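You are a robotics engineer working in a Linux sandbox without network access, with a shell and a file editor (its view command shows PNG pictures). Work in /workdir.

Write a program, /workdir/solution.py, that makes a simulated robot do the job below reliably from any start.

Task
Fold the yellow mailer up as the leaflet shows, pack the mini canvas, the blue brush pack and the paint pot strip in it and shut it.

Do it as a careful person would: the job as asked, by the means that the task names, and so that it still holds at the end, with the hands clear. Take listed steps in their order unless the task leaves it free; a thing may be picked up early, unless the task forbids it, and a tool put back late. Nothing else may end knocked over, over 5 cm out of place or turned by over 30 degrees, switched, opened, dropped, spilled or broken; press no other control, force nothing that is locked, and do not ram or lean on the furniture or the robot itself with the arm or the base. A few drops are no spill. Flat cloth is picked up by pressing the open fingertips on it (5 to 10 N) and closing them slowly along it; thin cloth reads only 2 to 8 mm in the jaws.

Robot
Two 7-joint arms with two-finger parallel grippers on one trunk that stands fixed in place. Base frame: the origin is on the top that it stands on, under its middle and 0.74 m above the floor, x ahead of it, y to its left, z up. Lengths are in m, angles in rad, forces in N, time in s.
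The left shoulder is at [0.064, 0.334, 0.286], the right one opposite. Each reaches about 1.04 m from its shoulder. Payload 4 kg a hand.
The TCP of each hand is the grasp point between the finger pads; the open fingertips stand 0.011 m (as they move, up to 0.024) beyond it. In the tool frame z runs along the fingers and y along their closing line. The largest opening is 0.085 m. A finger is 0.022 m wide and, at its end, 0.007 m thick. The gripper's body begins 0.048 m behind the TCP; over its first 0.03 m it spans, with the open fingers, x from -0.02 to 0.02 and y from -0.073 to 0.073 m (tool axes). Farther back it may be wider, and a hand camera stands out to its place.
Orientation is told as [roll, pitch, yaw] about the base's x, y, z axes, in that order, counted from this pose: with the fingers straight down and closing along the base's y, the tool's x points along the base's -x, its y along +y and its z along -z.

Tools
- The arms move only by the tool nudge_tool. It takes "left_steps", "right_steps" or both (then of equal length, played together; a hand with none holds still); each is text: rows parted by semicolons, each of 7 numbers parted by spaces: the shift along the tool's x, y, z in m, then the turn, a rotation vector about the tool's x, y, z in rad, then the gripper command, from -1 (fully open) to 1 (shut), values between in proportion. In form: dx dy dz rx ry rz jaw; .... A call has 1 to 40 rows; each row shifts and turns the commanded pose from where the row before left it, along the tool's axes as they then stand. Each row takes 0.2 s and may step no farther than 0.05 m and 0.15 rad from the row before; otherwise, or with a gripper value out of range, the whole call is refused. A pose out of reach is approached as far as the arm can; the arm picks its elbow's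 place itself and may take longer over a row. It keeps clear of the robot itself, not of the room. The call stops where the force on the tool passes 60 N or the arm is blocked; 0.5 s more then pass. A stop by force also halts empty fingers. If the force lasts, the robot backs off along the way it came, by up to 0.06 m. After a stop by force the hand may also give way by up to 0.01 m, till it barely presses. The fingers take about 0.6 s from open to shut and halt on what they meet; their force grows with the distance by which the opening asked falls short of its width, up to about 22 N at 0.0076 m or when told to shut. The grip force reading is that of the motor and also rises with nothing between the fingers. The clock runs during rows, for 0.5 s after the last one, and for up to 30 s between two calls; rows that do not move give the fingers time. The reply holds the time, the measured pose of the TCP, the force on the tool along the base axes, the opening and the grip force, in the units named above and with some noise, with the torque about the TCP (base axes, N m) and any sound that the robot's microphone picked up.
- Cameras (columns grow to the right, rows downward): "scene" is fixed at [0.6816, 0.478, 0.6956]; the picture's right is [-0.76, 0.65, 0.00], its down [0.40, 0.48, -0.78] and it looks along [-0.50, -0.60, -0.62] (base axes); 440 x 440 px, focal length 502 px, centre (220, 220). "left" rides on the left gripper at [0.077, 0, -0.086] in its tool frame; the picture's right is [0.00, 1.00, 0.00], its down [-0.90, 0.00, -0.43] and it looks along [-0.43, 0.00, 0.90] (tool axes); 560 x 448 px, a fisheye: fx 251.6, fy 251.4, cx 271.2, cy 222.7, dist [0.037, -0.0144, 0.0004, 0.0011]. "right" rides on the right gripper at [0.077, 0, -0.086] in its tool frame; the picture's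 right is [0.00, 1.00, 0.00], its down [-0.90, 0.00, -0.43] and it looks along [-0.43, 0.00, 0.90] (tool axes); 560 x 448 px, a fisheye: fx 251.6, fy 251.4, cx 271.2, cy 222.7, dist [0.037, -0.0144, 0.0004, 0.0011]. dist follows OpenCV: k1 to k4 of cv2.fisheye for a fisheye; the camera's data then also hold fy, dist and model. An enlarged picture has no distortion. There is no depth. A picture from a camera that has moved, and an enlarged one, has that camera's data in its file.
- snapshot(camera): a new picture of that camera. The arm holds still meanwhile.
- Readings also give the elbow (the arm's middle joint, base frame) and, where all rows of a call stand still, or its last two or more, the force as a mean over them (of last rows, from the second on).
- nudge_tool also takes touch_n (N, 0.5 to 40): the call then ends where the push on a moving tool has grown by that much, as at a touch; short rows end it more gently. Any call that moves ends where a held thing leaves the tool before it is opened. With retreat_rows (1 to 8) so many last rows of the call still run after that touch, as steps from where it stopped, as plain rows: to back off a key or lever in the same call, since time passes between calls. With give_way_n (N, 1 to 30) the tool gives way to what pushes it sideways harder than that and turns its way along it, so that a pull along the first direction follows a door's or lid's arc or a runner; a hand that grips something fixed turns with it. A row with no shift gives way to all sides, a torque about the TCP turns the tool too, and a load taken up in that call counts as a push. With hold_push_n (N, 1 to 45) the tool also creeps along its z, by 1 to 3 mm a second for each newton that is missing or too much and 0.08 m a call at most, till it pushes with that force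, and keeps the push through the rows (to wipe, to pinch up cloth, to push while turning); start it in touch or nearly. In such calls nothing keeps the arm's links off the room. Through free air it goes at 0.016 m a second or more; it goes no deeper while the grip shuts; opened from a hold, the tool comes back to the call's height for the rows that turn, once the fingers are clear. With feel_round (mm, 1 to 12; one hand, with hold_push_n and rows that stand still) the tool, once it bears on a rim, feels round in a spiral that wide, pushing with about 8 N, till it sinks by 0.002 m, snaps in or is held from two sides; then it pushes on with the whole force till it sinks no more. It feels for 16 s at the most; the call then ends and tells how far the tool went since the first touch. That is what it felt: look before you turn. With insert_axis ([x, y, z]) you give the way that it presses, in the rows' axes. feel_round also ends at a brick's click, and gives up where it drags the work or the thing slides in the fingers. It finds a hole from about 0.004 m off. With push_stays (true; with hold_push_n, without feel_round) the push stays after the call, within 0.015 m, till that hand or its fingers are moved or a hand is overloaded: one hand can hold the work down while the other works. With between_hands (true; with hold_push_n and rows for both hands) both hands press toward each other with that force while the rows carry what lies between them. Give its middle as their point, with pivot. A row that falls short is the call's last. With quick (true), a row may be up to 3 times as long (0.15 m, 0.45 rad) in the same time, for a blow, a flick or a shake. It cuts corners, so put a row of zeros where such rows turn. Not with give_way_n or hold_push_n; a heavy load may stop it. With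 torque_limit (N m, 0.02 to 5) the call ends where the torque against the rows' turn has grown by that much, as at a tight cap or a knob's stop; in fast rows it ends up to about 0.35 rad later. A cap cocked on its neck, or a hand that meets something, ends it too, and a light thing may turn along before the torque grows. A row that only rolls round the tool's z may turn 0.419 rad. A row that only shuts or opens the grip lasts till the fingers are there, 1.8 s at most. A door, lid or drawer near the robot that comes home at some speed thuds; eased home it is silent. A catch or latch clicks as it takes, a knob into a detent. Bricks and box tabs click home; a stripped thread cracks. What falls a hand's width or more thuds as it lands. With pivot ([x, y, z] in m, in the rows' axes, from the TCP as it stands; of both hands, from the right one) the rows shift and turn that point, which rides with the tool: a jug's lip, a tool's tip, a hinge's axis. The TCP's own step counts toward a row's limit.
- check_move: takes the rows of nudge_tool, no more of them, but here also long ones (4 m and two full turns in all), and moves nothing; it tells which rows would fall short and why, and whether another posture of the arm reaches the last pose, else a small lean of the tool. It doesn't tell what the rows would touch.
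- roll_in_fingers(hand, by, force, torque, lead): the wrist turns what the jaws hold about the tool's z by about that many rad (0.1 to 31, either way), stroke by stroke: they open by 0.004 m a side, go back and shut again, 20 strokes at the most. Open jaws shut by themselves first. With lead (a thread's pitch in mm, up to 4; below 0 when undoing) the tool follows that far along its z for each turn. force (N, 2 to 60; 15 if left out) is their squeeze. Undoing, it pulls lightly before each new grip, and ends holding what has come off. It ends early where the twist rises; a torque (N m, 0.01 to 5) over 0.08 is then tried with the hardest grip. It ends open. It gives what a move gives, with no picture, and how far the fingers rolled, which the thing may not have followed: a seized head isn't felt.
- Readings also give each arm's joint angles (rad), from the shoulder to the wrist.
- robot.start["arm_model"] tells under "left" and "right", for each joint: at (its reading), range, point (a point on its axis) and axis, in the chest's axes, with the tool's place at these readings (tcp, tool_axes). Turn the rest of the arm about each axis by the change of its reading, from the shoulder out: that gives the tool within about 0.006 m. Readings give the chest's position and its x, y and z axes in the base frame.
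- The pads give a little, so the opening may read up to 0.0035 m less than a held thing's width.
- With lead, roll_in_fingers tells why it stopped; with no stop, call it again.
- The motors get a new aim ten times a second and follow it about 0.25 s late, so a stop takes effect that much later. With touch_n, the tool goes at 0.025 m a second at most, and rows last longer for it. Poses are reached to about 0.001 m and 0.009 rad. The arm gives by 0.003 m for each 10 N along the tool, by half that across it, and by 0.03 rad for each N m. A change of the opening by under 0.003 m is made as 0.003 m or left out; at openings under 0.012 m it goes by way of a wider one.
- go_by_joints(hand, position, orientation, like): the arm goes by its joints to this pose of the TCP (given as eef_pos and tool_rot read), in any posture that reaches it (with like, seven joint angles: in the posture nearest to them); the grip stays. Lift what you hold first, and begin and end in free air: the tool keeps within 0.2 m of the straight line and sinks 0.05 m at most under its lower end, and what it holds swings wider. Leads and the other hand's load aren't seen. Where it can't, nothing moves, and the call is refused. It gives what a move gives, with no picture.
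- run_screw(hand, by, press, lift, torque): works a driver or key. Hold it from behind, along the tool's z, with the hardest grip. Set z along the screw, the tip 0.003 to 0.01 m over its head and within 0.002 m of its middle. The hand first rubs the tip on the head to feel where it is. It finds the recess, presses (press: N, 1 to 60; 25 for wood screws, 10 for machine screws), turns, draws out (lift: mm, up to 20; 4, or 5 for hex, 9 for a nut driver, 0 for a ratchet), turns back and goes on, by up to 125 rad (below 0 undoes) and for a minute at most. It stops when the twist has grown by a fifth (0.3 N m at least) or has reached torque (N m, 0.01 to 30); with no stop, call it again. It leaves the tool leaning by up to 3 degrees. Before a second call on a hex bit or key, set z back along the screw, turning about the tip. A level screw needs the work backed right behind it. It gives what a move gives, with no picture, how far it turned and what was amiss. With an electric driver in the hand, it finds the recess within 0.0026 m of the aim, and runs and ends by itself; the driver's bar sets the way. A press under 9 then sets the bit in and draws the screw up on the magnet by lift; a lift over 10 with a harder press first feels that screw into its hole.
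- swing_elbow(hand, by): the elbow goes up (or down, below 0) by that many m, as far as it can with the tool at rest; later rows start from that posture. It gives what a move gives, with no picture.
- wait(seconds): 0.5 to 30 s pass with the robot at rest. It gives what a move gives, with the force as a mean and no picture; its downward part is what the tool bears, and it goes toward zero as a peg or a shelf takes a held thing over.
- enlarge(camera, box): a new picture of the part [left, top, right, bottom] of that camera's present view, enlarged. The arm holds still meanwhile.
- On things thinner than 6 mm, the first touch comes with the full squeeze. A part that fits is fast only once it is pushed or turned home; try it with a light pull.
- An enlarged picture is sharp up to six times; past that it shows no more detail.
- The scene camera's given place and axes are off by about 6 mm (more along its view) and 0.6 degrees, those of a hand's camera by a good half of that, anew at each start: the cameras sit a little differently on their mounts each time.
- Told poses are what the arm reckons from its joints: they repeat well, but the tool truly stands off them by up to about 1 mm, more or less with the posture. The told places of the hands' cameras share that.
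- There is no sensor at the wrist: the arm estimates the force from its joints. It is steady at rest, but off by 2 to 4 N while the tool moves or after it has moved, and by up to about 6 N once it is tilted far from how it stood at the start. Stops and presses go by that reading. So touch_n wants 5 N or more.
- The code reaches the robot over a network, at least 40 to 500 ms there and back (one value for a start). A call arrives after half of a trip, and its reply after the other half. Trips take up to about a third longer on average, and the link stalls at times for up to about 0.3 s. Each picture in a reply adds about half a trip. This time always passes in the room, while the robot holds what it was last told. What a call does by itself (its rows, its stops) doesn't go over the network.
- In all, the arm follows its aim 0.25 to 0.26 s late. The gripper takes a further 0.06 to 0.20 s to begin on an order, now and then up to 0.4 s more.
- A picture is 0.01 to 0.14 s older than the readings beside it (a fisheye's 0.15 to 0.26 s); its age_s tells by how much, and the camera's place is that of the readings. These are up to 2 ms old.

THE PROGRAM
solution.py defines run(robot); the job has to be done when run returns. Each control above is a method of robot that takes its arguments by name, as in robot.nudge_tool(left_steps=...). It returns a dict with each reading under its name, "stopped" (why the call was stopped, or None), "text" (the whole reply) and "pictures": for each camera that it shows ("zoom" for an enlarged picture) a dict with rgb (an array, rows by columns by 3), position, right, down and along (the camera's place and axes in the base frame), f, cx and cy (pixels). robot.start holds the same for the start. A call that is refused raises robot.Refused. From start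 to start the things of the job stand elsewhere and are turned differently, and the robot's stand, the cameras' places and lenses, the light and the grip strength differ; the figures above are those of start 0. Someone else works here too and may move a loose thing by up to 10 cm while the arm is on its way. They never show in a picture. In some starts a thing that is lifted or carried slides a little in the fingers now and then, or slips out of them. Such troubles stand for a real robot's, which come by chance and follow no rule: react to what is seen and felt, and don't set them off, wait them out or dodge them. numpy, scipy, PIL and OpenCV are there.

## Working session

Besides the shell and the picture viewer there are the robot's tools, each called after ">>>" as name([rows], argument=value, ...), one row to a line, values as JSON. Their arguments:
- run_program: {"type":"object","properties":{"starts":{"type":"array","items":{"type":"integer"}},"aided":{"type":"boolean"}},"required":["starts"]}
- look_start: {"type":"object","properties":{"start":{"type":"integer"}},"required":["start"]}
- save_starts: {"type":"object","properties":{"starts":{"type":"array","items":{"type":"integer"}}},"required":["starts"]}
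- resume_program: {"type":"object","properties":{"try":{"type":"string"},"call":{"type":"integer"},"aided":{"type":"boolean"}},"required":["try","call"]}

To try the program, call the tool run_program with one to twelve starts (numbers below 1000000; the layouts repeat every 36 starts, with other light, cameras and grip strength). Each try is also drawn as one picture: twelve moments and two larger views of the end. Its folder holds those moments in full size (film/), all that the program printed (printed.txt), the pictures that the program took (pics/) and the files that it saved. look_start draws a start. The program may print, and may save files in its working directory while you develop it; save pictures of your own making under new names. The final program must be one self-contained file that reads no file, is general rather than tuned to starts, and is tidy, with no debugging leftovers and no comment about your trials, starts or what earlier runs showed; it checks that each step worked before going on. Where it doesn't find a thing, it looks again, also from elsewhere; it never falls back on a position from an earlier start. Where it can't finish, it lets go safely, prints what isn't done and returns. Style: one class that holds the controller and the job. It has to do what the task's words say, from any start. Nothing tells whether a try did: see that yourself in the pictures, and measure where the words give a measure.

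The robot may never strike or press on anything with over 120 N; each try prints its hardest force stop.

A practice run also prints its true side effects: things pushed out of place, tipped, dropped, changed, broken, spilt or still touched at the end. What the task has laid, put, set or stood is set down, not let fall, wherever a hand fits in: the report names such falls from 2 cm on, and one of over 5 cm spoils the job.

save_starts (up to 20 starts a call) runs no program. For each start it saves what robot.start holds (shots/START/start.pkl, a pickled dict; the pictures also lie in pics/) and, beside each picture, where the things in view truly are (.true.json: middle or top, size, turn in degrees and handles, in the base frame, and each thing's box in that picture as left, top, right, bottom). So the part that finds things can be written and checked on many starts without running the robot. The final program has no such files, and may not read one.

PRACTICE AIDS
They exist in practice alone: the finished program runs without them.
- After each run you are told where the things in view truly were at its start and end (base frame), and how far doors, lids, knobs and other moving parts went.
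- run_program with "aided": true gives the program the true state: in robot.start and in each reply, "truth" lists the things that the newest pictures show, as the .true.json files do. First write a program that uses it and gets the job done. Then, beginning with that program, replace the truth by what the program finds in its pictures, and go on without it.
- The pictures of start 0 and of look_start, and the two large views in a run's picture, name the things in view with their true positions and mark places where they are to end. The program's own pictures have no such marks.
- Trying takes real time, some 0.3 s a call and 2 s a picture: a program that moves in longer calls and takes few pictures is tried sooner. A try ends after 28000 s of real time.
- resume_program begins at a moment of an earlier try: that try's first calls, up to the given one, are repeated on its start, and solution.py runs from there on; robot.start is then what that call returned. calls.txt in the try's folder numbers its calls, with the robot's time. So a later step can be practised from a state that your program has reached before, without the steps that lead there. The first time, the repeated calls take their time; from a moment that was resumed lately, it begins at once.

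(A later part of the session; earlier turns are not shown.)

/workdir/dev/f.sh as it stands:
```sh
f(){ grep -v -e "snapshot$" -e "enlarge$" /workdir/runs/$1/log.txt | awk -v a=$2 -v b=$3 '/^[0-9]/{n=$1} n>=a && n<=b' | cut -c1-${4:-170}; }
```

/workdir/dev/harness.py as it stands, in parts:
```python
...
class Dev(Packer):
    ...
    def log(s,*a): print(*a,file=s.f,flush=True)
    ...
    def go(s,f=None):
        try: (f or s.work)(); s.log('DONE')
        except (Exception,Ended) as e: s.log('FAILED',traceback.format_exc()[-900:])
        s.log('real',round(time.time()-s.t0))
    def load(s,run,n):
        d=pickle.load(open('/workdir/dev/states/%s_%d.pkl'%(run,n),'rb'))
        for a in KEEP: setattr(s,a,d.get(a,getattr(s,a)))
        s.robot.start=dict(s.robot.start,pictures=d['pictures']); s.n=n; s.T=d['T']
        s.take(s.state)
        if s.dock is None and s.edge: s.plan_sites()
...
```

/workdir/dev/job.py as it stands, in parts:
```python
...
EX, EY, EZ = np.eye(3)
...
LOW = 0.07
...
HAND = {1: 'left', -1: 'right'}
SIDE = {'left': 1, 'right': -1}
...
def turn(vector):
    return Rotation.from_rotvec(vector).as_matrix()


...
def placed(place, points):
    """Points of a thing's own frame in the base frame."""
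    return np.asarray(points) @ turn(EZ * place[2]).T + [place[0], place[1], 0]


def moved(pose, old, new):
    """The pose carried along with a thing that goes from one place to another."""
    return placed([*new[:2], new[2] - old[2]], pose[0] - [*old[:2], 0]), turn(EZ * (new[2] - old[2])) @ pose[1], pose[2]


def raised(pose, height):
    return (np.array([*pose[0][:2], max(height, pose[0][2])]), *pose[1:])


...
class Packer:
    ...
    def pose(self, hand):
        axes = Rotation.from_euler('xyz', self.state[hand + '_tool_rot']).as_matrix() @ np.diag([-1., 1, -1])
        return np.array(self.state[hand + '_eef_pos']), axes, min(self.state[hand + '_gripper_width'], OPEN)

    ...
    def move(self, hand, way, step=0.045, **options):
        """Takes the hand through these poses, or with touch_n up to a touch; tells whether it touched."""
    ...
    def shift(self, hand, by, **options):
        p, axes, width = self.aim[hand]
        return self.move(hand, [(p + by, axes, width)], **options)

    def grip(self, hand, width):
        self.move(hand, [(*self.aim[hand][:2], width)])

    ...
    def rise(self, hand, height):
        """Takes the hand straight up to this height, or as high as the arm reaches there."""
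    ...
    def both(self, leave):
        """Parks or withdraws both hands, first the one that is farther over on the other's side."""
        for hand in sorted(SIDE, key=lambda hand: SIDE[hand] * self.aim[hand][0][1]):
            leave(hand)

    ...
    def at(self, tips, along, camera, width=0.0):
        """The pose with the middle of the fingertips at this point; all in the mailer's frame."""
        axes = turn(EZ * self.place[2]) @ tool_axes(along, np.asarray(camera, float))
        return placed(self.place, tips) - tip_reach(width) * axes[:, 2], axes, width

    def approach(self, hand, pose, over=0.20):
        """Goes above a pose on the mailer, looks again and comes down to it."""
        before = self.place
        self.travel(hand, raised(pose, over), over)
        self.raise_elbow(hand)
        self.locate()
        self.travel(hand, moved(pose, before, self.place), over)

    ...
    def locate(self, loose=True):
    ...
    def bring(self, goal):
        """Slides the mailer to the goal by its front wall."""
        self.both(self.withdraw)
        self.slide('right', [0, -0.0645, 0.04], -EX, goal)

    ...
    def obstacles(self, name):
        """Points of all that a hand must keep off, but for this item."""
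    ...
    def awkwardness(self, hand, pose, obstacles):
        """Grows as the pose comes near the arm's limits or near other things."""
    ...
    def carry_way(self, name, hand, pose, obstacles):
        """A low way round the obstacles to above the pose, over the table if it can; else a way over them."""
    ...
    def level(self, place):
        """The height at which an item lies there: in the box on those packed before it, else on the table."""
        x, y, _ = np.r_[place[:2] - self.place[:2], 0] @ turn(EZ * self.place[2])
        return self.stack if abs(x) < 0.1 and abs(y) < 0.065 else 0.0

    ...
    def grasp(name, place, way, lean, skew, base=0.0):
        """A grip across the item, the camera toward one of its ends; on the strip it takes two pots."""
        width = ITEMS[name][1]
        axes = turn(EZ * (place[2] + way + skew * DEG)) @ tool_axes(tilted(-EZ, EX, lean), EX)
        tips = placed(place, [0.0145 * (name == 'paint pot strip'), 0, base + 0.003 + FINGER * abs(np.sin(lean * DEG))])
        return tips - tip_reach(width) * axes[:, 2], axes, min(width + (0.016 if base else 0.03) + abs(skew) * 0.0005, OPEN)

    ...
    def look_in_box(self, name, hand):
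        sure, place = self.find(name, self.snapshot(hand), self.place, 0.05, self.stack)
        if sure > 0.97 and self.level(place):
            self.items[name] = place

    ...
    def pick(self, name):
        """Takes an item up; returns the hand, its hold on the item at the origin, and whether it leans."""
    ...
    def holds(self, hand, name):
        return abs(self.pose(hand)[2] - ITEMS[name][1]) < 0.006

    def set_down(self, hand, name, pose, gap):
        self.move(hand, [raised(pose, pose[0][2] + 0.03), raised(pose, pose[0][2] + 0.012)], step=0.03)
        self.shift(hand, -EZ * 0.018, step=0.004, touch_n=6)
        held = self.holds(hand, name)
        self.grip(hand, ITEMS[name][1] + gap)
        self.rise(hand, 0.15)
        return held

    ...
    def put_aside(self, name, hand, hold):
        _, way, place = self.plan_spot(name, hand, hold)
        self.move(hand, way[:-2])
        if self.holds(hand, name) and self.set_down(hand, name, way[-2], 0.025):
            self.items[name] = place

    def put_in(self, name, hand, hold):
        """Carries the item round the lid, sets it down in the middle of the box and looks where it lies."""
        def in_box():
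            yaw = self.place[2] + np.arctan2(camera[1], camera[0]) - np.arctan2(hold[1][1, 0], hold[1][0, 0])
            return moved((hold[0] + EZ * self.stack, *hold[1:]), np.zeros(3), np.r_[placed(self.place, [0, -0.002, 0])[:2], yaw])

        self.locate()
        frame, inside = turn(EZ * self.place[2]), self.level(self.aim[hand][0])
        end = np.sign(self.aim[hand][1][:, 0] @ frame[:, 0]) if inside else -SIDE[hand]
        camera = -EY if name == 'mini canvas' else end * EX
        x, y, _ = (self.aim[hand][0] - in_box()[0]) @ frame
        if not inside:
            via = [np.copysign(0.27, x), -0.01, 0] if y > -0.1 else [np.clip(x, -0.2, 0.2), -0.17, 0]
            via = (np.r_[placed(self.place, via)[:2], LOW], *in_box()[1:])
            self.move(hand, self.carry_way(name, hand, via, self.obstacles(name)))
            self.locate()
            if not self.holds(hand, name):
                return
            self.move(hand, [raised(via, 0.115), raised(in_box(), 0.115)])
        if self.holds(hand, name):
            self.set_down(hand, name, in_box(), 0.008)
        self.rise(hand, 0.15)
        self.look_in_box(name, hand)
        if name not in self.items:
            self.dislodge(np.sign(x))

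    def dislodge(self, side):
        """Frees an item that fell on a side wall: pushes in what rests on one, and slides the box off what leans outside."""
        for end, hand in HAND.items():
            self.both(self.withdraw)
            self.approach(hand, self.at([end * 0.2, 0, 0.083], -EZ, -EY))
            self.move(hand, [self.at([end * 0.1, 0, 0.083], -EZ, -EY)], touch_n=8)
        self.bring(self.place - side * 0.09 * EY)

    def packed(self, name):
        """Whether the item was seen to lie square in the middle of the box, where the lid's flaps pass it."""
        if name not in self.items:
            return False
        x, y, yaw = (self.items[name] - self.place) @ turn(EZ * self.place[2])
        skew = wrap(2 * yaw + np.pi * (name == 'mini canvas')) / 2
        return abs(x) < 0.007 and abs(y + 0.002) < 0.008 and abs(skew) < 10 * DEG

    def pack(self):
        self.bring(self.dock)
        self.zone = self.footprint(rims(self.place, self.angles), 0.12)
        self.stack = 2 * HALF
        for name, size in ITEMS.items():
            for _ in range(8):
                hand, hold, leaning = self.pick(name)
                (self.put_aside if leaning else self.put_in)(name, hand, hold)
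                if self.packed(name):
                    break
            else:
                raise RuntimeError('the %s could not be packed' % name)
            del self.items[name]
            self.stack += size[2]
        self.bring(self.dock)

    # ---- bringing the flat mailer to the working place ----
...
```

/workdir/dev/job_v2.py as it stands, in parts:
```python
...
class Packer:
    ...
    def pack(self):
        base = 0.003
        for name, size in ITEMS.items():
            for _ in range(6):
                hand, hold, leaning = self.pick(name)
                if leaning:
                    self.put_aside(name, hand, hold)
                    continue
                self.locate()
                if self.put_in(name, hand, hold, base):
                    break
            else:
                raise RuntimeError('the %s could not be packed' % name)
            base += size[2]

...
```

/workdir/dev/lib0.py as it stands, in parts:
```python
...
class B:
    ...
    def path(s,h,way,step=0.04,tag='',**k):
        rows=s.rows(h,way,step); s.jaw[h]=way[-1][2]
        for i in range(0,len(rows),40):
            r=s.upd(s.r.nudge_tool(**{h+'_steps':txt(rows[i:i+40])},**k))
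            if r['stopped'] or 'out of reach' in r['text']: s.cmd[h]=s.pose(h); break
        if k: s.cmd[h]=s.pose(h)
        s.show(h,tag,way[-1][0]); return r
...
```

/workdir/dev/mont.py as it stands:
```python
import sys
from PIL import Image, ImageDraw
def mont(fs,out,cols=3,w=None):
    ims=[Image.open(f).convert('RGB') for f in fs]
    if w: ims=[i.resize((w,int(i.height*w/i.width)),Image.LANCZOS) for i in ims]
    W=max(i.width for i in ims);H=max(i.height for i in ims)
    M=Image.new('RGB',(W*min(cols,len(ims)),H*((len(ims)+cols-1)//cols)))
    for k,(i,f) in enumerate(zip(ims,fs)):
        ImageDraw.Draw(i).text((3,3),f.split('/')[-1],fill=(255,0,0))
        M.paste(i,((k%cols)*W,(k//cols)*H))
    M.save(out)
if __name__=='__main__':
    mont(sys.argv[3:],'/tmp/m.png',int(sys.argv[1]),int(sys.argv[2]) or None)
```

>>> resume_program(try="047_start44", call=324, aided=true)

```text
start 44: the program ran to its end; ended at 1431 s after 320 calls; force stops 0; side effects: blue brush pack was let fall 3 cm into its place; picture: runs/054_start44/film.png
truly, at the start (base frame, m): yellow mailer middle [0.345, -0.197, 0.002], turned 94.0 degrees; mini canvas middle [0.012, 0.147, 0.008], turned 63.0 degrees; yellow mailer inside top [0.341, -0.198, 0.003], turned 94.0 degrees; blue brush pack middle [0.234, -0.572, 0.008], turned 86.0 degrees; paint pot strip middle [0.278, 0.128, 0.009], turned -149.0 degrees; yellow mailer right front ear middle [0.436, -0.062, 0.002], turned to -0.0 degrees (shut 90.0, open 0.0); yellow mailer left inner wall middle [0.361, -0.419, 0.002], turned to 0.0 degrees (shut 90.0, open 0.0); yellow mailer left wall top middle [0.358, -0.379, 0.002], turned to 0.0 degrees (shut 90.0, open 0.0); yellow mailer front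 wall middle [0.446, -0.19, 0.002], turned to 0.0 degrees (shut 90.0, open 0.0); yellow mailer right wall top middle [0.332, -0.016, 0.002], turned to 0.0 degrees (shut 90.0, open 0.0); yellow mailer right outer wall middle [0.335, -0.057, 0.002], turned to -0.0 degrees (shut 90.0, open 0.0); yellow mailer right inner wall middle [0.329, 0.024, 0.002], turned to 0.0 degrees (shut 90.0, open 0.0); yellow mailer left outer wall middle [0.355, -0.338, 0.002], turned to -0.0 degrees (shut 90.0, open 0.0); yellow mailer left front ear middle [0.454, -0.319, 0.002], turned to -0.0 degrees (shut 90.0, open 0.0); yellow mailer left back ear middle [0.254, -0.333, 0.002], turned to 0.0 degrees (shut 90.0, open 0.0); yellow mailer right back ear middle [0.236, -0.076, 0.002], turned to 0.0 degrees (shut 90.0, open 0.0)
truly, at the end (base frame, m): yellow mailer middle [0.301, -0.348, 0.002], turned 91.0 degrees; mini canvas middle [0.304, -0.351, 0.011], turned 2.0 degrees; yellow mailer inside top [0.297, -0.348, 0.003], turned 91.0 degrees; blue brush pack middle [0.308, -0.274, 0.063], turned -89.0 degrees; paint pot strip middle [0.198, 0.156, 0.009], turned -89.0 degrees; yellow mailer left lid wing middle [0.237, -0.469, 0.139], turned to 0.3 degrees (shut 90.0, open 0.0); yellow mailer tuck flap middle [0.232, -0.349, 0.235], turned to -0.1 degrees (shut 90.0, open 0.0); yellow mailer left wall top middle [0.303, -0.449, 0.077], turned to 87.6 degrees (shut 90.0, open 0.0); yellow mailer lid middle [0.235, -0.349, 0.139], turned to -1.0 degrees (shut 90.0, open 0.0); yellow mailer left outer wall middle [0.303, -0.452, 0.039], turned to 89.6 degrees (shut 90.0, open 0.0); yellow mailer left inner wall middle [0.303, -0.445, 0.04], turned to 91.9 degrees (shut 90.0, open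 0.0); yellow mailer front wall middle [0.365, -0.348, 0.039], turned to 90.0 degrees (shut 90.0, open 0.0); yellow mailer back wall middle [0.237, -0.349, 0.039], turned to 89.4 degrees (shut 90.0, open 0.0); yellow mailer right lid wing middle [0.234, -0.229, 0.139], turned to 0.2 degrees (shut 90.0, open 0.0); canvas ledge middle [0.256, 0.685, 0.011], turned 0.0 degrees; yellow mailer right wall top middle [0.3, -0.248, 0.077], turned to 90.4 degrees (shut 90.0, open 0.0)
truly, parts that move: yellow mailer right front ear turns from 90 (shut) to 0 (open) degrees: -0 at the start, -0 to 89.6 on the way, 89.6 at the end; yellow mailer left inner wall turns from 90 (shut) to 0 (open) degrees: 0 at the start, 0 to 91.9 on the way, 91.9 at the end; yellow mailer left wall top turns from 90 (shut) to 0 (open) degrees: 0 at the start, 0 to 89.5 on the way, 87.6 at the end; yellow mailer front wall turns from 90 (shut) to 0 (open) degrees: 0 at the start, 0 to 90.2 on the way, 90 at the end; yellow mailer right wall top turns from 90 (shut) to 0 (open) degrees: 0 at the start, 0 to 90.8 on the way, 90.4 at the end; yellow mailer right outer wall turns from 90 (shut) to 0 (open) degrees: -0 at the start, -0 to 89.6 on the way, 89.6 at the end; yellow mailer right inner wall turns from 90 (shut) to 0 (open) degrees: 0 at the start, 0 to 89 on the way, 89 at the end; yellow mailer left outer wall turns from 90 (shut) to 0 (open) degrees: -0 at the start, -0 to 89.6 on the way, 89.6 at the end
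```

```bash
cd /workdir; . dev/f.sh; f 054_start44 350 999 250 | grep -v -e "^FIT" | awk '!/hover|approach|rise|grip<set/ || /brush|box/' | sed 's/stopped in//; s/; the commanded pose.* one//; s/the commanded pose now l//; s/the force on the tool changed by as much as was asked//'
```

```text
350 773 f R tip[-130 -3 91] e[0 1 0] F[-1 0 -1] w33.1 brush[303 -367 97 -90 0]
351 775 grip<f R tip[-130 -3 96] e[0 1 0] F[-1 0 -1] w60.0 brush[304 -369 59 -90 51]
353 777 f R tip[-2 -2 126] e[1 1 0] F[0 0 0] w0.0
DROPPED -0.13
363 801 dislodge<f L tip[99 0 83] e[-1 0 0] F[2 0 -1] w0.0
371 817 dislodge<f R tip[-101 -1 84] e[-1 -1 1] F[-2 1 -2] w0.0 STOP  row 3 (right hand): ;  lwt=88 liw=92 rfe=90 box(298, -216, 91, 0) canvas[300 -214 11 1 0] bru
379 835 pinch<slide R tip[1 -64 40] e[1 0 0] F[1 0 0] w2.9 box(300, -215, 91, 0)
380 836 slide<bring R tip[67 -66 40] e[0 0 0] F[-1 1 -1] w2.9 box(301, -149, 91, 0) canvas[302 -148 11 1 0] brush[304 -338 8 -89 0]
381 838 slide<bring R tip[0 -64 42] e[0 0 1] F[-1 2 -1] w40.0 box(301, -149, 90, 0)
FIND blue brush pack 0.84 [ 124. -958.   90.] [-180. -620.   -1.]
FIND blue brush pack 1.16 [ 304. -348.  270.] [ -1. -10.  -1.]
FIND blue brush pack 0.83 [ 306. -345.  270.] [ 3. -7. -1.]
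409 900 reaches<choose check_move ['every row is in reach']
CHOSE right [ 0.304 -0.358  0.029] ((3.141592653589793, 25, 0),) n 18 top 0.32
410 911 pick<f R tip[-202 -2 102] e[0 1 -1] F[0 3 0] w64.0
FIND blue brush pack 1.31 [ 304. -340.  272.] [-1. -2.  0.]
FIND blue brush pack 0.81 [ 304. -342.  270.] [-1. -4. -1.]
412 914 pick<f R tip[-194 -2 34] e[0 1 -1] F[0 1 -2] w64.0
413 916 pick<f R tip[-194 -2 11] e[0 0 -1] F[1 3 -1] w64.0
414 918 grip<pick R tip[-192 -2 7] e[0 0 -1] F[0 3 -1] w33.6
415 919 pick<f R tip[-191 -2 27] e[0 0 -1] F[1 2 -1] w33.6 brush[304 -338 29 -89 0]
416 919 reaches<choose check_move ['every row is in reach']
CHOSE right [ 0.353 -0.618  0.32 ] (array([ 0.36  , -0.625 ,  2.3562]),) n 21 top 0.32
417 927 put_aside<f R tip[-477 -59 48] e[-1 -1 -1] F[1 2 -1] w33.1 brush[364 -628 46 135 1]
418 928 set_down<put_aside R tip[-477 -58 19] e[0 -1 0] F[0 1 0] w33.1 brush[363 -628 17 135 1]
419 930 set_down<put_aside R tip[-478 -59 10] e[-1 -1 9] F[0 2 0] w33.1 STOP  row 5 (right hand): ;  brush[364 -628 8 135 0]
426 953 reaches<choose check_move ['every row is in reach']
CHOSE right [ 0.36  -0.625  0.026] ((3.141592653589793, 0, 0),) n 9 top 0.32
427 958 pick<f R tip[-477 -58 102] e[0 0 0] F[-1 3 -2] w64.0
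FIND blue brush pack 1.40 [ 364. -629.  136.] [-1. -1.  0.]
FIND blue brush pack 0.97 [ 364. -629.  136.] [-1. -1.  0.]
429 961 pick<f R tip[-480 -62 31] e[0 -1 0] F[-2 3 0] w64.0
430 963 pick<f R tip[-480 -62 8] e[0 0 0] F[-1 3 -1] w64.0
431 964 grip<pick R tip[-480 -62 3] e[0 0 0] F[-1 3 -1] w33.1
432 966 pick<f R tip[-480 -61 24] e[0 0 1] F[-1 2 -3] w33.1 brush[363 -628 29 136 0]
436 976 put_in<f R tip[-271 -10 47] e[-1 0 0] F[-1 2 -1] w33.1 brush[313 -420 51 -90 0]
440 981 put_in<f R tip[0 -1 91] e[0 1 0] F[-3 1 -2] w33.1 brush[302 -148 93 -90 0]
441 982 set_down<put_in R tip[0 -1 34] e[0 1 0] F[0 3 -1] w33.1 box(300, -149, 90, 0) brush[302 -148 36 -90 0]
442 984 set_down<put_in R tip[-1 -2 26] e[-1 0 10] F[-1 2 1] w33.1 STOP  row 4 (right hand): ;  brush[303 -148 27 -90 0]
443 986 grip<set_down R tip[-1 -2 27] e[0 0 0] F[-1 2 0] w42.0 box(300, -148, 90, 0)
444 987 rise<set_down R tip[-1 -1 127] e[-1 1 0] F[0 1 -2] w42.0 box(299, -148, 91, 0)
FIND blue brush pack 1.26 [ 302. -149.  270.] [ 0. -1. -1.]
PACKED True
454 1012 pinch<slide R tip[1 -64 40] e[1 0 0] F[-1 2 -1] w2.9 box(302, -148, 91, 0)
455 1014 slide<bring R tip[-92 -64 39] e[0 0 -1] F[0 3 -1] w2.9 box(302, -241, 90, 0) canvas[303 -239 11 0 0] brush[305 -241 27 -90 0]
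456 1015 slide<bring R tip[1 -65 41] e[1 0 -1] F[0 3 -1] w40.0 box(302, -240, 90, 0)
464 1031 reaches<choose check_move ['every row is in reach']
CHOSE right [ 0.302 -0.149  0.045] ((3.141592653589793, 0, 0),) n 20 top 0.32
465 1037 pick<f R tip[91 1 128] e[0 1 -1] F[1 2 -1] w49.9
FIND blue brush pack 1.24 [ 304. -239.  270.] [-1.  1.  0.]
469 1044 reaches<choose check_move ['every row is in reach']
CHOSE right [ 0.304 -0.239  0.045] ((3.141592653589793, 0, 0),) n 16 top 0.32
470 1049 pick<f R tip[2 0 128] e[1 1 0] F[-1 2 0] w49.9
FIND blue brush pack 1.25 [ 304. -240.  270.] [-1. -0.  0.]
472 1052 pick<f R tip[0 0 45] e[0 1 -1] F[1 2 -1] w49.9 box(301, -240, 90, 0)
473 1054 pick<f R tip[0 0 24] e[0 1 -1] F[-1 1 0] w49.9
474 1056 grip<pick R tip[0 0 21] e[0 1 -1] F[-1 2 1] w33.1
475 1057 pick<f R tip[0 0 42] e[0 1 0] F[0 2 -2] w33.1 brush[304 -240 48 -90 0]
476 1058 rise<f R tip[0 -1 91] e[0 0 0] F[-1 1 -1] w33.1 brush[304 -241 97 -90 0]
477 1060 f R tip[-61 -3 91] e[-1 0 0] F[-1 1 -3] w33.1 brush[307 -301 97 -90 0]
478 1061 grip<f R tip[-60 -3 96] e[0 0 0] F[-1 2 -2] w60.0 brush[307 -298 63 -90 32]
480 1064 f R tip[0 0 126] e[0 1 0] F[0 2 -1] w0.0
DROPPED -0.06
490 1087 dislodge<f L tip[101 -1 84] e[1 -1 1] F[1 0 -1] w0.0
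498 1104 dislodge<f R tip[-101 -1 83] e[-1 -1 0] F[-1 3 0] w0.0 brush[307 -264 27 -90 6]
499 1106 rise<hover R tip[-101 0 296] e[-1 0 1] F[0 2 -2] w0.0 brush[307 -263 27 -90 0]
506 1121 pinch<slide R tip[0 -64 40] e[0 0 0] F[-2 3 -1] w2.9 box(303, -240, 90, 0)
507 1124 slide<bring R tip[89 -65 40] e[-1 -1 0] F[0 3 -1] w2.9 box(303, -151, 90, 0) canvas[304 -150 12 0 0] brush[309 -174 28 -90 0]
508 1126 slide<bring R tip[-1 -65 42] e[-1 -1 0] F[-1 2 -1] w40.0
FIND blue brush pack 1.24 [ 309. -173.  270.] [0. 1. 0.]
522 1154 reaches<choose check_move ['every row is in reach']
CHOSE left [ 0.309 -0.173  0.045] ((0, 0, 0),) n 26 top 0.32
523 1162 pick<f L tip[-22 -5 130] e[0 1 1] F[2 -1 -1] w50.4
FIND blue brush pack 1.21 [ 309. -174.  270.] [ 0. -0.  0.]
525 1165 pick<f L tip[-23 -5 47] e[0 2 1] F[1 -1 1] w50.4
526 1167 pick<f L tip[-23 -5 25] e[1 2 1] F[1 0 1] w50.4
527 1168 grip<pick L tip[-23 -5 23] e[1 2 1] F[1 0 1] w33.1
528 1170 pick<f L tip[-23 -5 42] e[1 1 0] F[2 1 -2] w33.1 brush[308 -174 45 -90 1]
532 1174 set_down<put_in L tip[1 -1 34] e[1 1 0] F[2 -2 -1] w33.1 box(302, -151, 90, 0) brush[303 -150 38 -90 1]
533 1176 set_down<put_in L tip[1 0 23] e[1 2 8] F[1 -1 2] w33.1 STOP  row 5 (left hand): ; i brush[303 -150 27 -90 1]
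534 1177 grip<set_down L tip[1 0 24] e[0 0 0] F[1 -1 1] w42.0 box(301, -151, 90, 0)
FIND blue brush pack 1.15 [ 301. -149.  270.] [-1.  1.  0.]
PACKED True
545 1200 pinch<slide R tip[1 -64 40] e[1 0 0] F[-1 1 0] w2.9 box(303, -151, 90, 0)
546 1201 slide<bring R tip[-88 -64 40] e[1 0 0] F[0 3 0] w2.9 box(302, -240, 90, 0) canvas[304 -239 11 0 0] brush[303 -239 27 -89 0]
547 1203 slide<bring R tip[1 -65 42] e[1 -1 1] F[0 3 -2] w40.0 box(302, -240, 91, 0)
556 1222 reaches<choose check_move ['every row is in reach']
CHOSE left [ 0.301 -0.149  0.045] ((0, 0, 0),) n 26 top 0.32
557 1230 pick<f L tip[90 1 129] e[-1 0 0] F[0 -2 0] w50.4
FIND blue brush pack 1.21 [ 303. -238.  270.] [-1.  1. -1.]
561 1238 reaches<choose check_move ['every row is in reach']
CHOSE left [ 0.303 -0.238  0.045] ((0, 0, 0),) n 26 top 0.32
562 1248 pick<f L tip[2 2 129] e[0 2 0] F[2 -1 0] w50.4 l=-2
FIND blue brush pack 1.15 [ 303. -238.  270.] [-1.  1. -1.]
564 1250 pick<f L tip[2 1 46] e[1 1 0] F[1 -2 -2] w50.4 box(301, -240, 91, 0)
565 1252 pick<f L tip[2 2 24] e[1 2 -1] F[0 0 -1] w50.4 box(301, -240, 91, 1)
566 1254 grip<pick L tip[2 2 22] e[1 2 0] F[0 0 -1] w33.1 box(300, -240, 91, 0) canvas[301 -239 11 1 0]
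567 1255 pick<f L tip[2 1 42] e[1 1 0] F[1 0 -1] w33.1 brush[301 -240 47 -90 0]
568 1256 rise<f L tip[2 2 91] e[1 2 0] F[-1 -1 -2] w33.1 brush[301 -240 97 -90 0]
569 1258 f L tip[86 -4 91] e[1 0 0] F[-1 -1 0] w33.1 brush[306 -156 97 -90 0]
570 1259 grip<f L tip[85 -4 96] e[0 0 0] F[-1 -1 1] w60.0 brush[306 -162 65 -89 56]
572 1262 f L tip[2 2 125] e[0 0 -1] F[0 -1 0] w0.0
DROPPED 0.085
582 1282 dislodge<f L tip[111 -1 85] e[11 -1 2] F[1 -1 -1] w0.0 STOP  row 3 (left hand): ; i box(300, -258, 91, 0) canvas[302 -261 11 2 0] brush[307 -187 65 -89 56
583 1284 rise<hover L tip[112 -2 295] e[0 -1 -1] F[-1 0 0] w0.0 brush[306 -184 63 -89 51]
590 1297 dislodge<f R tip[-101 1 83] e[-1 0 0] F[-2 1 0] w0.0
598 1314 pinch<slide R tip[0 -64 40] e[0 0 0] F[1 2 0] w2.9 box(302, -258, 91, 0)
599 1316 slide<bring R tip[-90 -63 40] e[0 1 0] F[0 3 -1] w2.9 box(301, -348, 91, 0) canvas[303 -351 11 2 0] brush[307 -274 63 -89 51]
600 1318 slide<bring R tip[0 -64 42] e[0 0 0] F[0 3 -1] w40.0
FIND blue brush pack 0.86 [ 310. -277.   87.] [ 2. -3. -4.]
FIND blue brush pack 0.91 [ 312. -260.   87.] [ 4. 14. -4.]
FIND blue brush pack 0.82 [ 536. -459.   92.] [ 228. -185.    0.]
FIND blue brush pack 0.81 [  195. -1038.    90.] [-113. -764.   -1.]
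FAILED Traceback (most recent call last):
  File "/workdir/dev/harness.py", line 117, in go
    try: (f or s.work)(); s.log('DONE')
         ~~~~~~~~~~~~~^^
  File "solution.py", line 20, in f
    hand, hold, leaning = s.pick(name)
                          ~~~~~~^^^^^^
  File "/workdir/dev/job.py", line 1001, in pick
    self.search_item(name)
    ~~~~~~~~~~~~~~~~^^^^^^
  File "/workdir/dev/job.py", line 988, in search_item
    raise RuntimeError('the %s was not found' % name)
RuntimeError: the blue brush pack was not found

real 920
```

```bash
cd /workdir; python - <<'P'
import re
s=open('dev/job.py').read()
def rep(a,b,n=1):
    global s
    assert s.count(a)==n,(s.count(a),a)
    s=s.replace(a,b)
a=s.index("    def dislodge("); b=s.index("    def packed(")
s=s[:a]+'''    def retrieve(self):
        """Feels over each side wall for an item that has come to lean on it, and lays that on the table."""
        for side, hand in HAND.items():
            self.both(self.withdraw)
            self.approach(hand, (*self.at([side * 0.1, -0.008, 0.081], -EZ, -side * EX)[:2], 0.07), 0.22)
            self.grip(hand, 0)
            if self.pose(hand)[2] > 0.01:
                self.move(hand, [self.at([side * x, -0.008, 0.17], -EZ, -side * EX) for x in (0.1, 0.25)], step=0.03)
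                self.shift(hand, -EZ * 0.165, step=0.005, touch_n=8)
            self.grip(hand, 0.07)

'''+s[b:]
a=s.index("    def put_in("); b=s.index("    def retrieve(")
s=s[:a]+'''    def put_in(self, name, hand, hold):
        """Carries the item round the lid to the middle of the box; tells whether it was set down there and lies well."""
        def in_box():
            yaw = self.place[2] + np.arctan2(camera[1], camera[0]) - np.arctan2(hold[1][1, 0], hold[1][0, 0])
            return moved((hold[0] + EZ * self.stack, *hold[1:]), np.zeros(3), np.r_[placed(self.place, [0, -0.002, 0])[:2], yaw])

        self.locate()
        frame, inside = turn(EZ * self.place[2]), self.level(self.aim[hand][0])
        end = np.sign(self.aim[hand][1][:, 0] @ frame[:, 0]) if inside else -SIDE[hand]
        camera = -EY if name == 'mini canvas' else end * EX
        if not inside:
            x, y, _ = (self.aim[hand][0] - in_box()[0]) @ frame
            via = [np.copysign(0.27, x), -0.01, 0] if y > -0.1 else [np.clip(x, -0.2, 0.2), -0.17, 0]
            via = (np.r_[placed(self.place, via)[:2], LOW], *in_box()[1:])
            self.move(hand, self.carry_way(name, hand, via, self.obstacles(name)))
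            self.locate()
            if not self.holds(hand, name):
                return False
            self.move(hand, [raised(via, 0.115), raised(in_box(), 0.115)])
        gentle = self.holds(hand, name) and self.set_down(hand, name, in_box(), 0.008)
        self.rise(hand, 0.15)
        self.look_in_box(name, hand)
        if name not in self.items:
            self.retrieve()
        return gentle and self.packed(name)

'''+s[b:]
rep("""                (self.put_aside if leaning else self.put_in)(name, hand, hold)
                if self.packed(name):
                    break
""","""                if leaning:
                    self.put_aside(name, hand, hold)
                elif self.put_in(name, hand, hold):
                    break
""")
rep("""            self.stack += size[2]
        self.bring(self.dock)
""","""            self.stack += size[2]
""")
open('dev/job.py','w').write(s)
P
cat > solution.py <<'P'
import sys; sys.path.insert(0,'/workdir/dev')
from harness import *
def run(robot):
    s=Dev(robot); s.load('047_start44',325)
    def f():
        name='blue brush pack'; hand='right'
        hold=moved((s.grasp(name,np.zeros(3),np.pi,0,0)[:2]+(0,)),np.zeros(3),np.zeros(3))
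        s.items.pop(name,None)
        s.put_in(name,'right',hold)
        for X in (0.085,-0.125,-0.055,0.0):
            s.awkwardness=lambda h,p,o: Packer.awkwardness(s,h,p,o)+50*(SIDE[h]*X<0)
            hand, hold, leaning = s.pick(name); del s.awkwardness
            s.rise(hand,0.115); p,R,w=s.aim[hand]
            s.move(hand,[(np.r_[placed(s.place,[X,-0.004,0])[:2],0.115],R,0)]); s.grip(hand,0.06); s.rise(hand,0.15)
            s.move(hand,[raised((p,R,0),0.15)]); s.rise(hand,0.15); s.log('DROPPED',X)
            s.look_in_box(name,hand)
            if name not in s.items: s.retrieve()
            for _ in range(4):
                hand, hold, leaning = s.pick(name)
                if leaning: s.put_aside(name, hand, hold)
                elif s.put_in(name, hand, hold): break
            s.log('PACKED',s.packed(name))
    s.go(f)
P
```

```text
(no output)
```

>>> resume_program(try="047_start44", call=324, aided=true)

```text
start 44: the program ran to its end; ended at 815 s after 61 calls; force stops 0; side effects: none; picture: runs/055_start44/film.png
truly, at the start (base frame, m): yellow mailer middle [0.345, -0.197, 0.002], turned 94.0 degrees; mini canvas middle [0.012, 0.147, 0.008], turned 63.0 degrees; yellow mailer inside top [0.341, -0.198, 0.003], turned 94.0 degrees; blue brush pack middle [0.234, -0.572, 0.008], turned 86.0 degrees; paint pot strip middle [0.278, 0.128, 0.009], turned -149.0 degrees; yellow mailer right front ear middle [0.436, -0.062, 0.002], turned to -0.0 degrees (shut 90.0, open 0.0); yellow mailer left inner wall middle [0.361, -0.419, 0.002], turned to 0.0 degrees (shut 90.0, open 0.0); yellow mailer left wall top middle [0.358, -0.379, 0.002], turned to 0.0 degrees (shut 90.0, open 0.0); yellow mailer front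 wall middle [0.446, -0.19, 0.002], turned to 0.0 degrees (shut 90.0, open 0.0); yellow mailer right wall top middle [0.332, -0.016, 0.002], turned to 0.0 degrees (shut 90.0, open 0.0); yellow mailer right outer wall middle [0.335, -0.057, 0.002], turned to -0.0 degrees (shut 90.0, open 0.0); yellow mailer right inner wall middle [0.329, 0.024, 0.002], turned to 0.0 degrees (shut 90.0, open 0.0); yellow mailer left outer wall middle [0.355, -0.338, 0.002], turned to -0.0 degrees (shut 90.0, open 0.0); yellow mailer left front ear middle [0.454, -0.319, 0.002], turned to -0.0 degrees (shut 90.0, open 0.0); yellow mailer left back ear middle [0.254, -0.333, 0.002], turned to 0.0 degrees (shut 90.0, open 0.0); yellow mailer right back ear middle [0.236, -0.076, 0.002], turned to 0.0 degrees (shut 90.0, open 0.0)
truly, at the end (base frame, m): yellow mailer middle [0.3, -0.239, 0.002], turned 90.0 degrees; mini canvas middle [0.301, -0.238, 0.011], turned 0.0 degrees; yellow mailer inside top [0.296, -0.239, 0.003], turned 90.0 degrees; blue brush pack middle [0.29, -0.53, 0.008], turned -138.0 degrees; paint pot strip middle [0.198, 0.156, 0.009], turned -89.0 degrees; yellow mailer left lid wing middle [0.235, -0.36, 0.139], turned to 0.3 degrees (shut 90.0, open 0.0); yellow mailer left wall top middle [0.3, -0.339, 0.077], turned to 89.5 degrees (shut 90.0, open 0.0); yellow mailer tuck flap middle [0.233, -0.239, 0.235], turned to -0.0 degrees (shut 90.0, open 0.0); yellow mailer left outer wall middle [0.3, -0.343, 0.039], turned to 89.6 degrees (shut 90.0, open 0.0); yellow mailer left inner wall middle [0.3, -0.336, 0.04], turned to 89.9 degrees (shut 90.0, open 0.0); yellow mailer left back ear middle [0.265, -0.339, 0.038], turned to 89.6 degrees (shut 90.0, open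 0.0); yellow mailer lid middle [0.234, -0.239, 0.139], turned to 0.0 degrees (shut 90.0, open 0.0); canvas ledge middle [0.256, 0.685, 0.011], turned 0.0 degrees; yellow mailer front wall middle [0.364, -0.239, 0.039], turned to 89.4 degrees (shut 90.0, open 0.0); easel head rail middle [0.256, 0.76, 0.007], turned -180.0 degrees; yellow mailer back wall middle [0.236, -0.239, 0.039], turned to 89.4 degrees (shut 90.0, open 0.0)
truly, parts that move: yellow mailer right front ear turns from 90 (shut) to 0 (open) degrees: -0 at the start, -0 to 89.6 on the way, 89.6 at the end; yellow mailer left inner wall turns from 90 (shut) to 0 (open) degrees: 0 at the start, 0 to 89.9 on the way, 89.9 at the end; yellow mailer left wall top turns from 90 (shut) to 0 (open) degrees: 0 at the start, 0 to 89.5 on the way, 89.5 at the end; yellow mailer front wall turns from 90 (shut) to 0 (open) degrees: 0 at the start, 0 to 89.4 on the way, 89.4 at the end; yellow mailer right wall top turns from 90 (shut) to 0 (open) degrees: 0 at the start, 0 to 90.8 on the way, 90.8 at the end; yellow mailer right outer wall turns from 90 (shut) to 0 (open) degrees: -0 at the start, -0 to 89.6 on the way, 89.6 at the end; yellow mailer right inner wall turns from 90 (shut) to 0 (open) degrees: 0 at the start, 0 to 88.7 on the way, 88.7 at the end; yellow mailer left outer wall turns from 90 (shut) to 0 (open) degrees: -0 at the start, -0 to 89.6 on the way, 89.6 at the end
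```

```bash
cd /workdir; . dev/f.sh; f 055_start44 350 999 250 | grep -v -e "^FIT" -e check_move | awk '!/hover|approach|rise|set_down|pick<|put_in</ || /thud|out of/' | sed 's/stopped in//; s/; the commanded pose.* one//; s/the commanded pose now l//; s/the force on the tool changed by as much as was asked//'
```

```text
FIND blue brush pack 1.47 [ 290. -531.  222.] [ 0. -1. -0.]
FIND blue brush pack 0.97 [ 290. -531.  222.] [ 0. -1. -0.]
FIND blue brush pack 1.24 [ 289. -528.  223.] [-1.  2.  1.]
FIND blue brush pack 0.83 [ 539. -462.   92.] [249.  68.  50.]
FAILED eaning = s.pick(name); del s.awkwardness
                          ~~~~~~^^^^^^
  File "/workdir/dev/job.py", line 1003, in pick
    hand, way, style = self.plan_grasp(name)
                       ~~~~~~~~~~~~~~~^^^^^^
  File "/workdir/dev/job.py", line 967, in plan_grasp
    return self.choose((hand, self.descent(hand, pose, HIGH), style)
           ~~~~~~~~~~~^^^^^^^^^^^^^^^^^^^^^^^^^^^^^^^^^^^^^^^^^^^^^^
                       for _, hand, pose, style in sorted(candidates, key=first))
                       ^^^^^^^^^^^^^^^^^^^^^^^^^^^^^^^^^^^^^^^^^^^^^^^^^^^^^^^^^^
  File "/workdir/dev/harness.py", line 113, in choose
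    r=super().choose(c); s.log('CHOSE',r[0],np.round(r[1][-1][0],3),r[2:],'n',len(r[1]),'top %.2f'%max(p[0][2] for p in r[1])); return r
  File "/workdir/dev/job.py", line 945, in choose
    raise RuntimeError('no hand reaches there')
RuntimeError: no hand reaches there

real 128
```

```bash
cd /workdir; python - <<'P'
s=open('solution.py').read()
s=s.replace("        s.put_in(name,'right',hold)\n","        if not s.put_in(name,'right',hold): s.put_in(name,*s.pick(name)[:2])\n")
open('solution.py','w').write(s)
P
```

```text
(no output)
```

>>> resume_program(try="047_start44", call=324, aided=true)

```text
start 44: the program ran to its end; ended at 1561 s after 360 calls; force stops 0; side effects: none; picture: runs/056_start44/film.png
truly, at the start (base frame, m): yellow mailer middle [0.345, -0.197, 0.002], turned 94.0 degrees; mini canvas middle [0.012, 0.147, 0.008], turned 63.0 degrees; yellow mailer inside top [0.341, -0.198, 0.003], turned 94.0 degrees; blue brush pack middle [0.234, -0.572, 0.008], turned 86.0 degrees; paint pot strip middle [0.278, 0.128, 0.009], turned -149.0 degrees; yellow mailer right front ear middle [0.436, -0.062, 0.002], turned to -0.0 degrees (shut 90.0, open 0.0); yellow mailer left inner wall middle [0.361, -0.419, 0.002], turned to 0.0 degrees (shut 90.0, open 0.0); yellow mailer left wall top middle [0.358, -0.379, 0.002], turned to 0.0 degrees (shut 90.0, open 0.0); yellow mailer front wall middle [0.446, -0.19, 0.002], turned to 0.0 degrees (shut 90.0, open 0.0); yellow mailer right wall top middle [0.332, -0.016, 0.002], turned to 0.0 degrees (shut 90.0, open 0.0); yellow mailer right outer wall middle [0.335, -0.057, 0.002], turned to -0.0 degrees (shut 90.0, open 0.0); yellow mailer right inner wall middle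 [0.329, 0.024, 0.002], turned to 0.0 degrees (shut 90.0, open 0.0); yellow mailer left outer wall middle [0.355, -0.338, 0.002], turned to -0.0 degrees (shut 90.0, open 0.0); yellow mailer left front ear middle [0.454, -0.319, 0.002], turned to -0.0 degrees (shut 90.0, open 0.0); yellow mailer left back ear middle [0.254, -0.333, 0.002], turned to 0.0 degrees (shut 90.0, open 0.0); yellow mailer right back ear middle [0.236, -0.076, 0.002], turned to 0.0 degrees (shut 90.0, open 0.0)
truly, at the end (base frame, m): yellow mailer middle [0.295, -0.239, 0.002], turned 91.0 degrees; mini canvas middle [0.297, -0.237, 0.011], turned 1.0 degrees; yellow mailer inside top [0.291, -0.239, 0.003], turned 91.0 degrees; blue brush pack middle [0.306, -0.433, 0.008], turned 91.0 degrees; paint pot strip middle [0.198, 0.156, 0.009], turned -89.0 degrees; yellow mailer left wall top middle [0.296, -0.339, 0.077], turned to 89.4 degrees (shut 90.0, open 0.0); yellow mailer left lid wing middle [0.229, -0.36, 0.139], turned to 0.3 degrees (shut 90.0, open 0.0); yellow mailer left outer wall middle [0.296, -0.342, 0.039], turned to 89.6 degrees (shut 90.0, open 0.0); yellow mailer left inner wall middle [0.296, -0.335, 0.04], turned to 90.0 degrees (shut 90.0, open 0.0); yellow mailer left back ear middle [0.261, -0.339, 0.038], turned to 89.6 degrees (shut 90.0, open 0.0); yellow mailer lid middle [0.228, -0.239, 0.139], turned to -1.3 degrees (shut 90.0, open 0.0); yellow mailer front wall middle [0.359, -0.238, 0.039], turned to 89.4 degrees (shut 90.0, open 0.0); yellow mailer back wall middle [0.231, -0.239, 0.039], turned to 89.4 degrees (shut 90.0, open 0.0); yellow mailer tuck flap middle [0.225, -0.24, 0.235], turned to -0.0 degrees (shut 90.0, open 0.0); yellow mailer right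 wall top middle [0.294, -0.139, 0.077], turned to 90.7 degrees (shut 90.0, open 0.0); yellow mailer right inner wall middle [0.294, -0.142, 0.039], turned to 88.7 degrees (shut 90.0, open 0.0)
truly, parts that move: yellow mailer right front ear turns from 90 (shut) to 0 (open) degrees: -0 at the start, -0 to 89.6 on the way, 89.6 at the end; yellow mailer left inner wall turns from 90 (shut) to 0 (open) degrees: 0 at the start, 0 to 90 on the way, 90 at the end; yellow mailer left wall top turns from 90 (shut) to 0 (open) degrees: 0 at the start, 0 to 89.5 on the way, 89.4 at the end; yellow mailer front wall turns from 90 (shut) to 0 (open) degrees: 0 at the start, 0 to 89.4 on the way, 89.4 at the end; yellow mailer right wall top turns from 90 (shut) to 0 (open) degrees: 0 at the start, 0 to 90.8 on the way, 90.7 at the end; yellow mailer right outer wall turns from 90 (shut) to 0 (open) degrees: -0 at the start, -0 to 89.6 on the way, 89.6 at the end; yellow mailer right inner wall turns from 90 (shut) to 0 (open) degrees: 0 at the start, 0 to 88.7 on the way, 88.7 at the end; yellow mailer left outer wall turns from 90 (shut) to 0 (open) degrees: -0 at the start, -0 to 89.6 on the way, 89.6 at the end
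```

```bash
cd /workdir; . dev/f.sh; f 056_start44 350 1999 250 | grep -v -e "^FIT" -e check_move | awk '!/hover|approach|rise|set_down|pick<|put_in</ || /thud|out of/' | sed 's/stopped in//; s/; the commanded pose.* one//; s/the commanded pose now l//; s/the force on the tool changed by as much as was asked//'
```

```text
350 777 f L tip[85 -4 92] e[0 0 0] F[-1 0 -1] w33.1 brush[303 -155 96 -90 0]
351 778 grip<f L tip[85 -4 96] e[0 0 0] F[0 -2 0] w60.0 brush[303 -161 65 -90 55]
353 781 f L tip[1 0 126] e[0 0 0] F[0 -1 0] w0.0
DROPPED 0.085
363 803 grip<retrieve L tip[100 -8 82] e[0 0 1] F[3 0 3] w33.1
364 806 retrieve<f L tip[250 -8 171] e[1 0 0] F[1 -1 0] w33.1 brush[305 -12 153 -91 54]
365 811 retrieve<f L tip[249 -8 79] e[-1 0 73] F[1 -1 -1] w33.1 STOP  row 20 (left hand): ;  brush[305 -13 61 -91 54]
366 812 grip<retrieve L tip[250 -8 86] e[0 0 0] F[1 -1 -1] w70.1 brush[305 14 8 -91 0]
374 828 grip<retrieve R tip[-100 -8 81] e[0 0 0] F[-1 1 -2] w0.0
375 830 grip<retrieve R tip[-100 -8 89] e[0 0 0] F[-1 1 -2] w70.1
FIND blue brush pack 1.53 [307.  15. 270.] [2. 1. 1.]
FIND blue brush pack 0.89 [308.  17. 270.] [4. 3. 1.]
FIND blue brush pack 0.84 [ 122. -958.   88.] [-184. -972.   -0.]
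FIND blue brush pack 1.34 [306.  11. 270.] [ 2. -3.  1.]
FIND blue brush pack 1.00 [308.  10. 270.] [ 4. -4.  1.]
CHOSE right [0.307 0.015 0.026] ((3.141592653589793, 0, 0),) n 24 top 0.32
FIND blue brush pack 1.59 [306.  14. 270.] [ 1. -0.  1.]
FIND blue brush pack 1.25 [306.  15. 270.] [1. 1. 1.]
404 905 grip<pick R tip[252 -8 2] e[0 1 -1] F[-1 2 -1] w33.6
FIND blue brush pack 1.26 [ 297. -238.  270.] [-1.  1.  0.]
PACKED True
CHOSE right [ 0.297 -0.238  0.045] ((3.141592653589793, 0, 0),) n 17 top 0.32
FIND blue brush pack 1.26 [ 297. -238.  270.] [-1.  1.  0.]
426 941 grip<pick R tip[-1 1 21] e[-1 1 -1] F[-1 2 0] w33.1 box(295, -239, 91, 0)
429 945 f R tip[-126 -3 90] e[-1 1 -1] F[1 2 -2] w33.1 brush[301 -364 97 -89 0]
430 946 grip<f R tip[-126 -3 95] e[-1 1 -1] F[1 1 -2] w60.0 brush[302 -367 60 -89 52]
432 949 f R tip[0 2 126] e[1 0 0] F[-1 3 -1] w0.0
DROPPED -0.125
438 966 raise_elbow<approach swing_elbow left [0.8 0.6 -0.5 1.3 0.3 1.3 0.2] -> [0.9 0.6 -0.4 1.3 0.2 1.2 0.3] ['left hand out of reach, approached as far as the arm can: row 1']
443 973 grip<retrieve L tip[100 -8 81] e[0 0 0] F[1 0 0] w0.0
444 975 grip<retrieve L tip[100 -8 89] e[0 0 0] F[1 0 0] w70.1
452 993 grip<retrieve R tip[-100 -7 82] e[0 1 1] F[-2 3 2] w33.6
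453 995 retrieve<f R tip[-251 -7 170] e[-1 1 -1] F[0 3 -1] w33.6 brush[306 -520 148 -91 52]
454 1000 retrieve<f R tip[-249 -7 82] e[0 1 76] F[-1 2 1] w33.6 STOP  row 20 (right hand): ; the commanded pose now brush[306 -519 60 -91 51]
455 1002 grip<retrieve R tip[-250 -7 89] e[0 0 0] F[-1 2 0] w70.3 brush[306 -496 8 -90 0]
FIND blue brush pack 1.39 [ 305. -496.  270.] [-1.  0.  0.]
FIND blue brush pack 0.88 [ 305. -498.  270.] [-1. -2.  0.]
FIND blue brush pack 1.42 [ 306. -494.  270.] [1. 2. 0.]
FIND blue brush pack 0.88 [ 307. -490.  270.] [1. 6. 0.]
CHOSE right [ 0.306 -0.494  0.026] ((0, 0, 0),) n 18 top 0.32
FIND blue brush pack 1.37 [ 305. -496.  268.] [-1.  0. -2.]
FIND blue brush pack 0.92 [ 305. -497.  270.] [-1. -1.  0.]
485 1078 grip<pick R tip[-258 -8 3] e[0 0 0] F[-2 1 -2] w33.6
FIND blue brush pack 1.26 [ 298. -238.   90.] [-0.  0. -1.]
PACKED True
CHOSE right [ 0.298 -0.238  0.045] ((0, 0, 0),) n 17 top 0.32
FIND blue brush pack 1.26 [ 298. -238.   90.] [-0.  0. -1.]
508 1121 grip<pick R tip[1 -5 22] e[1 -2 1] F[0 3 -1] w33.1
511 1124 f R tip[-55 -3 92] e[0 1 1] F[-2 0 -2] w33.1 brush[299 -294 97 90 0]
512 1126 grip<f R tip[-55 -3 97] e[0 1 1] F[-2 0 -1] w60.0 brush[299 -292 61 90 30]
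514 1129 f R tip[1 -5 126] e[1 0 1] F[-1 2 -1] w0.0
DROPPED -0.055
FIND blue brush pack 0.81 [ 299. -274.   98.] [ 0. 18.  8.]
520 1147 raise_elbow<approach swing_elbow left [0.8 0.7 -0.6 1.3 0.3 1.3 0.2] -> [1. 0.6 -0.1 1.3 0. 1.2 0.4] ['left hand out of reach, approached as far as the arm can: row 1']
525 1153 grip<retrieve L tip[100 -7 81] e[0 1 0] F[0 -1 0] w0.0
526 1155 grip<retrieve L tip[100 -7 89] e[0 1 0] F[0 -1 0] w70.8
534 1173 grip<retrieve R tip[-101 -8 81] e[-1 0 0] F[1 2 -1] w33.1 brush[304 -289 61 91 30]
535 1175 retrieve<f R tip[-251 -8 170] e[-1 0 0] F[-2 2 -1] w33.1 brush[306 -440 150 91 29]
536 1183 retrieve<f R tip[-250 -8 7] e[0 0 1] F[0 0 4] w33.1 brush[307 -433 12 91 3]
537 1185 grip<retrieve R tip[-250 -8 14] e[0 0 1] F[-2 4 -1] w70.1 brush[306 -433 8 91 0]
FIND blue brush pack 1.00 [ 305. -435.   90.] [-1. -2. -1.]
FIND blue brush pack 0.84 [ 123. -958.   90.] [-183. -525.   -1.]
FIND blue brush pack 1.01 [ 306. -453.   90.] [  1. -20.  -1.]
CHOSE right [ 0.306 -0.453  0.026] ((3.141592653589793, 0, 0),) n 19 top 0.32
FIND blue brush pack 0.85 [ 306. -497.   92.] [  1. -64.   0.]
FIND blue brush pack 0.99 [ 306. -435.   90.] [ 1. -2. -1.]
FIND blue brush pack 0.84 [ 124. -958.   90.] [-182. -526.   -1.]
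FIND blue brush pack 1.06 [ 306. -454.   90.] [  1. -21.  -1.]
CHOSE right [ 0.306 -0.454  0.026] ((3.141592653589793, 0, 0),) n 19 top 0.32
FIND blue brush pack 0.82 [ 305. -496.   92.] [ -1. -63.   0.]
FIND blue brush pack 1.00 [ 306. -435.   90.] [ 1. -2. -1.]
FIND blue brush pack 0.84 [ 124. -957.   90.] [-182. -524.   -1.]
FIND blue brush pack 1.05 [ 306. -454.   90.] [  1. -21.  -1.]
CHOSE right [ 0.306 -0.454  0.026] ((3.141592653589793, 0, 0),) n 19 top 0.32
FIND blue brush pack 0.81 [ 306. -498.   92.] [  1. -65.   0.]
FIND blue brush pack 0.99 [ 305. -434.   90.] [-1. -1. -1.]
FIND blue brush pack 0.85 [ 124. -958.   90.] [-182. -525.   -1.]
FIND blue brush pack 1.06 [ 306. -453.   90.] [  1. -20.  -1.]
FIND blue brush pack 0.84 [ 536. -461.   92.] [230. -28.   0.]
CHOSE right [ 0.306 -0.453  0.026] ((3.141592653589793, 0, 0),) n 19 top 0.32
FIND blue brush pack 0.84 [ 305. -496.   92.] [ -1. -63.   0.]
FIND blue brush pack 0.98 [ 306. -435.   90.] [ 1. -2. -1.]
FIND blue brush pack 0.84 [ 124. -957.   90.] [-182. -524.   -1.]
FIND blue brush pack 1.01 [ 306. -453.   90.] [  1. -20.  -1.]
CHOSE right [ 0.306 -0.453  0.026] ((3.141592653589793, 0, 0),) n 19 top 0.32
FIND blue brush pack 0.85 [ 305. -497.   92.] [ -1. -64.   0.]
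FIND blue brush pack 1.00 [ 306. -435.   90.] [ 1. -2. -1.]
FIND blue brush pack 0.85 [ 124. -959.   90.] [-182. -526.   -1.]
FIND blue brush pack 1.07 [ 306. -454.   90.] [  1. -21.  -1.]
FIND blue brush pack 0.81 [ 536. -460.   92.] [230. -28.   0.]
CHOSE right [ 0.306 -0.454  0.026] ((3.141592653589793, 0, 0),) n 19 top 0.32
FIND blue brush pack 0.82 [ 305. -497.   92.] [ -1. -64.   0.]
FAILED Traceback (most recent call last):
  File "/workdir/dev/harness.py", line 117, in go
    try: (f or s.work)(); s.log('DONE')
         ~~~~~~~~~~~~~^^
  File "solution.py", line 19, in f
    hand, hold, leaning = s.pick(name)
                          ~~~~~~^^^^^^
  File "/workdir/dev/job.py", line 1025, in pick
    raise RuntimeError('the %s could not be picked up' % name)
RuntimeError: the blue brush pack could not be picked up

real 562
```

```bash
cd /workdir; ls runs/056_start44/pics/*.png | tail -9; python dev/mont.py 3 520 $(ls runs/056_start44/pics/*right.png | tail -3)
```

```text
runs/056_start44/pics/723_left.png
runs/056_start44/pics/724_right.png
runs/056_start44/pics/725_zoom.png
runs/056_start44/pics/726_right.png
runs/056_start44/pics/730_left.png
runs/056_start44/pics/734_left.png
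runs/056_start44/pics/738_right.png
runs/056_start44/pics/741_right.png
runs/056_start44/pics/745_right.png
```

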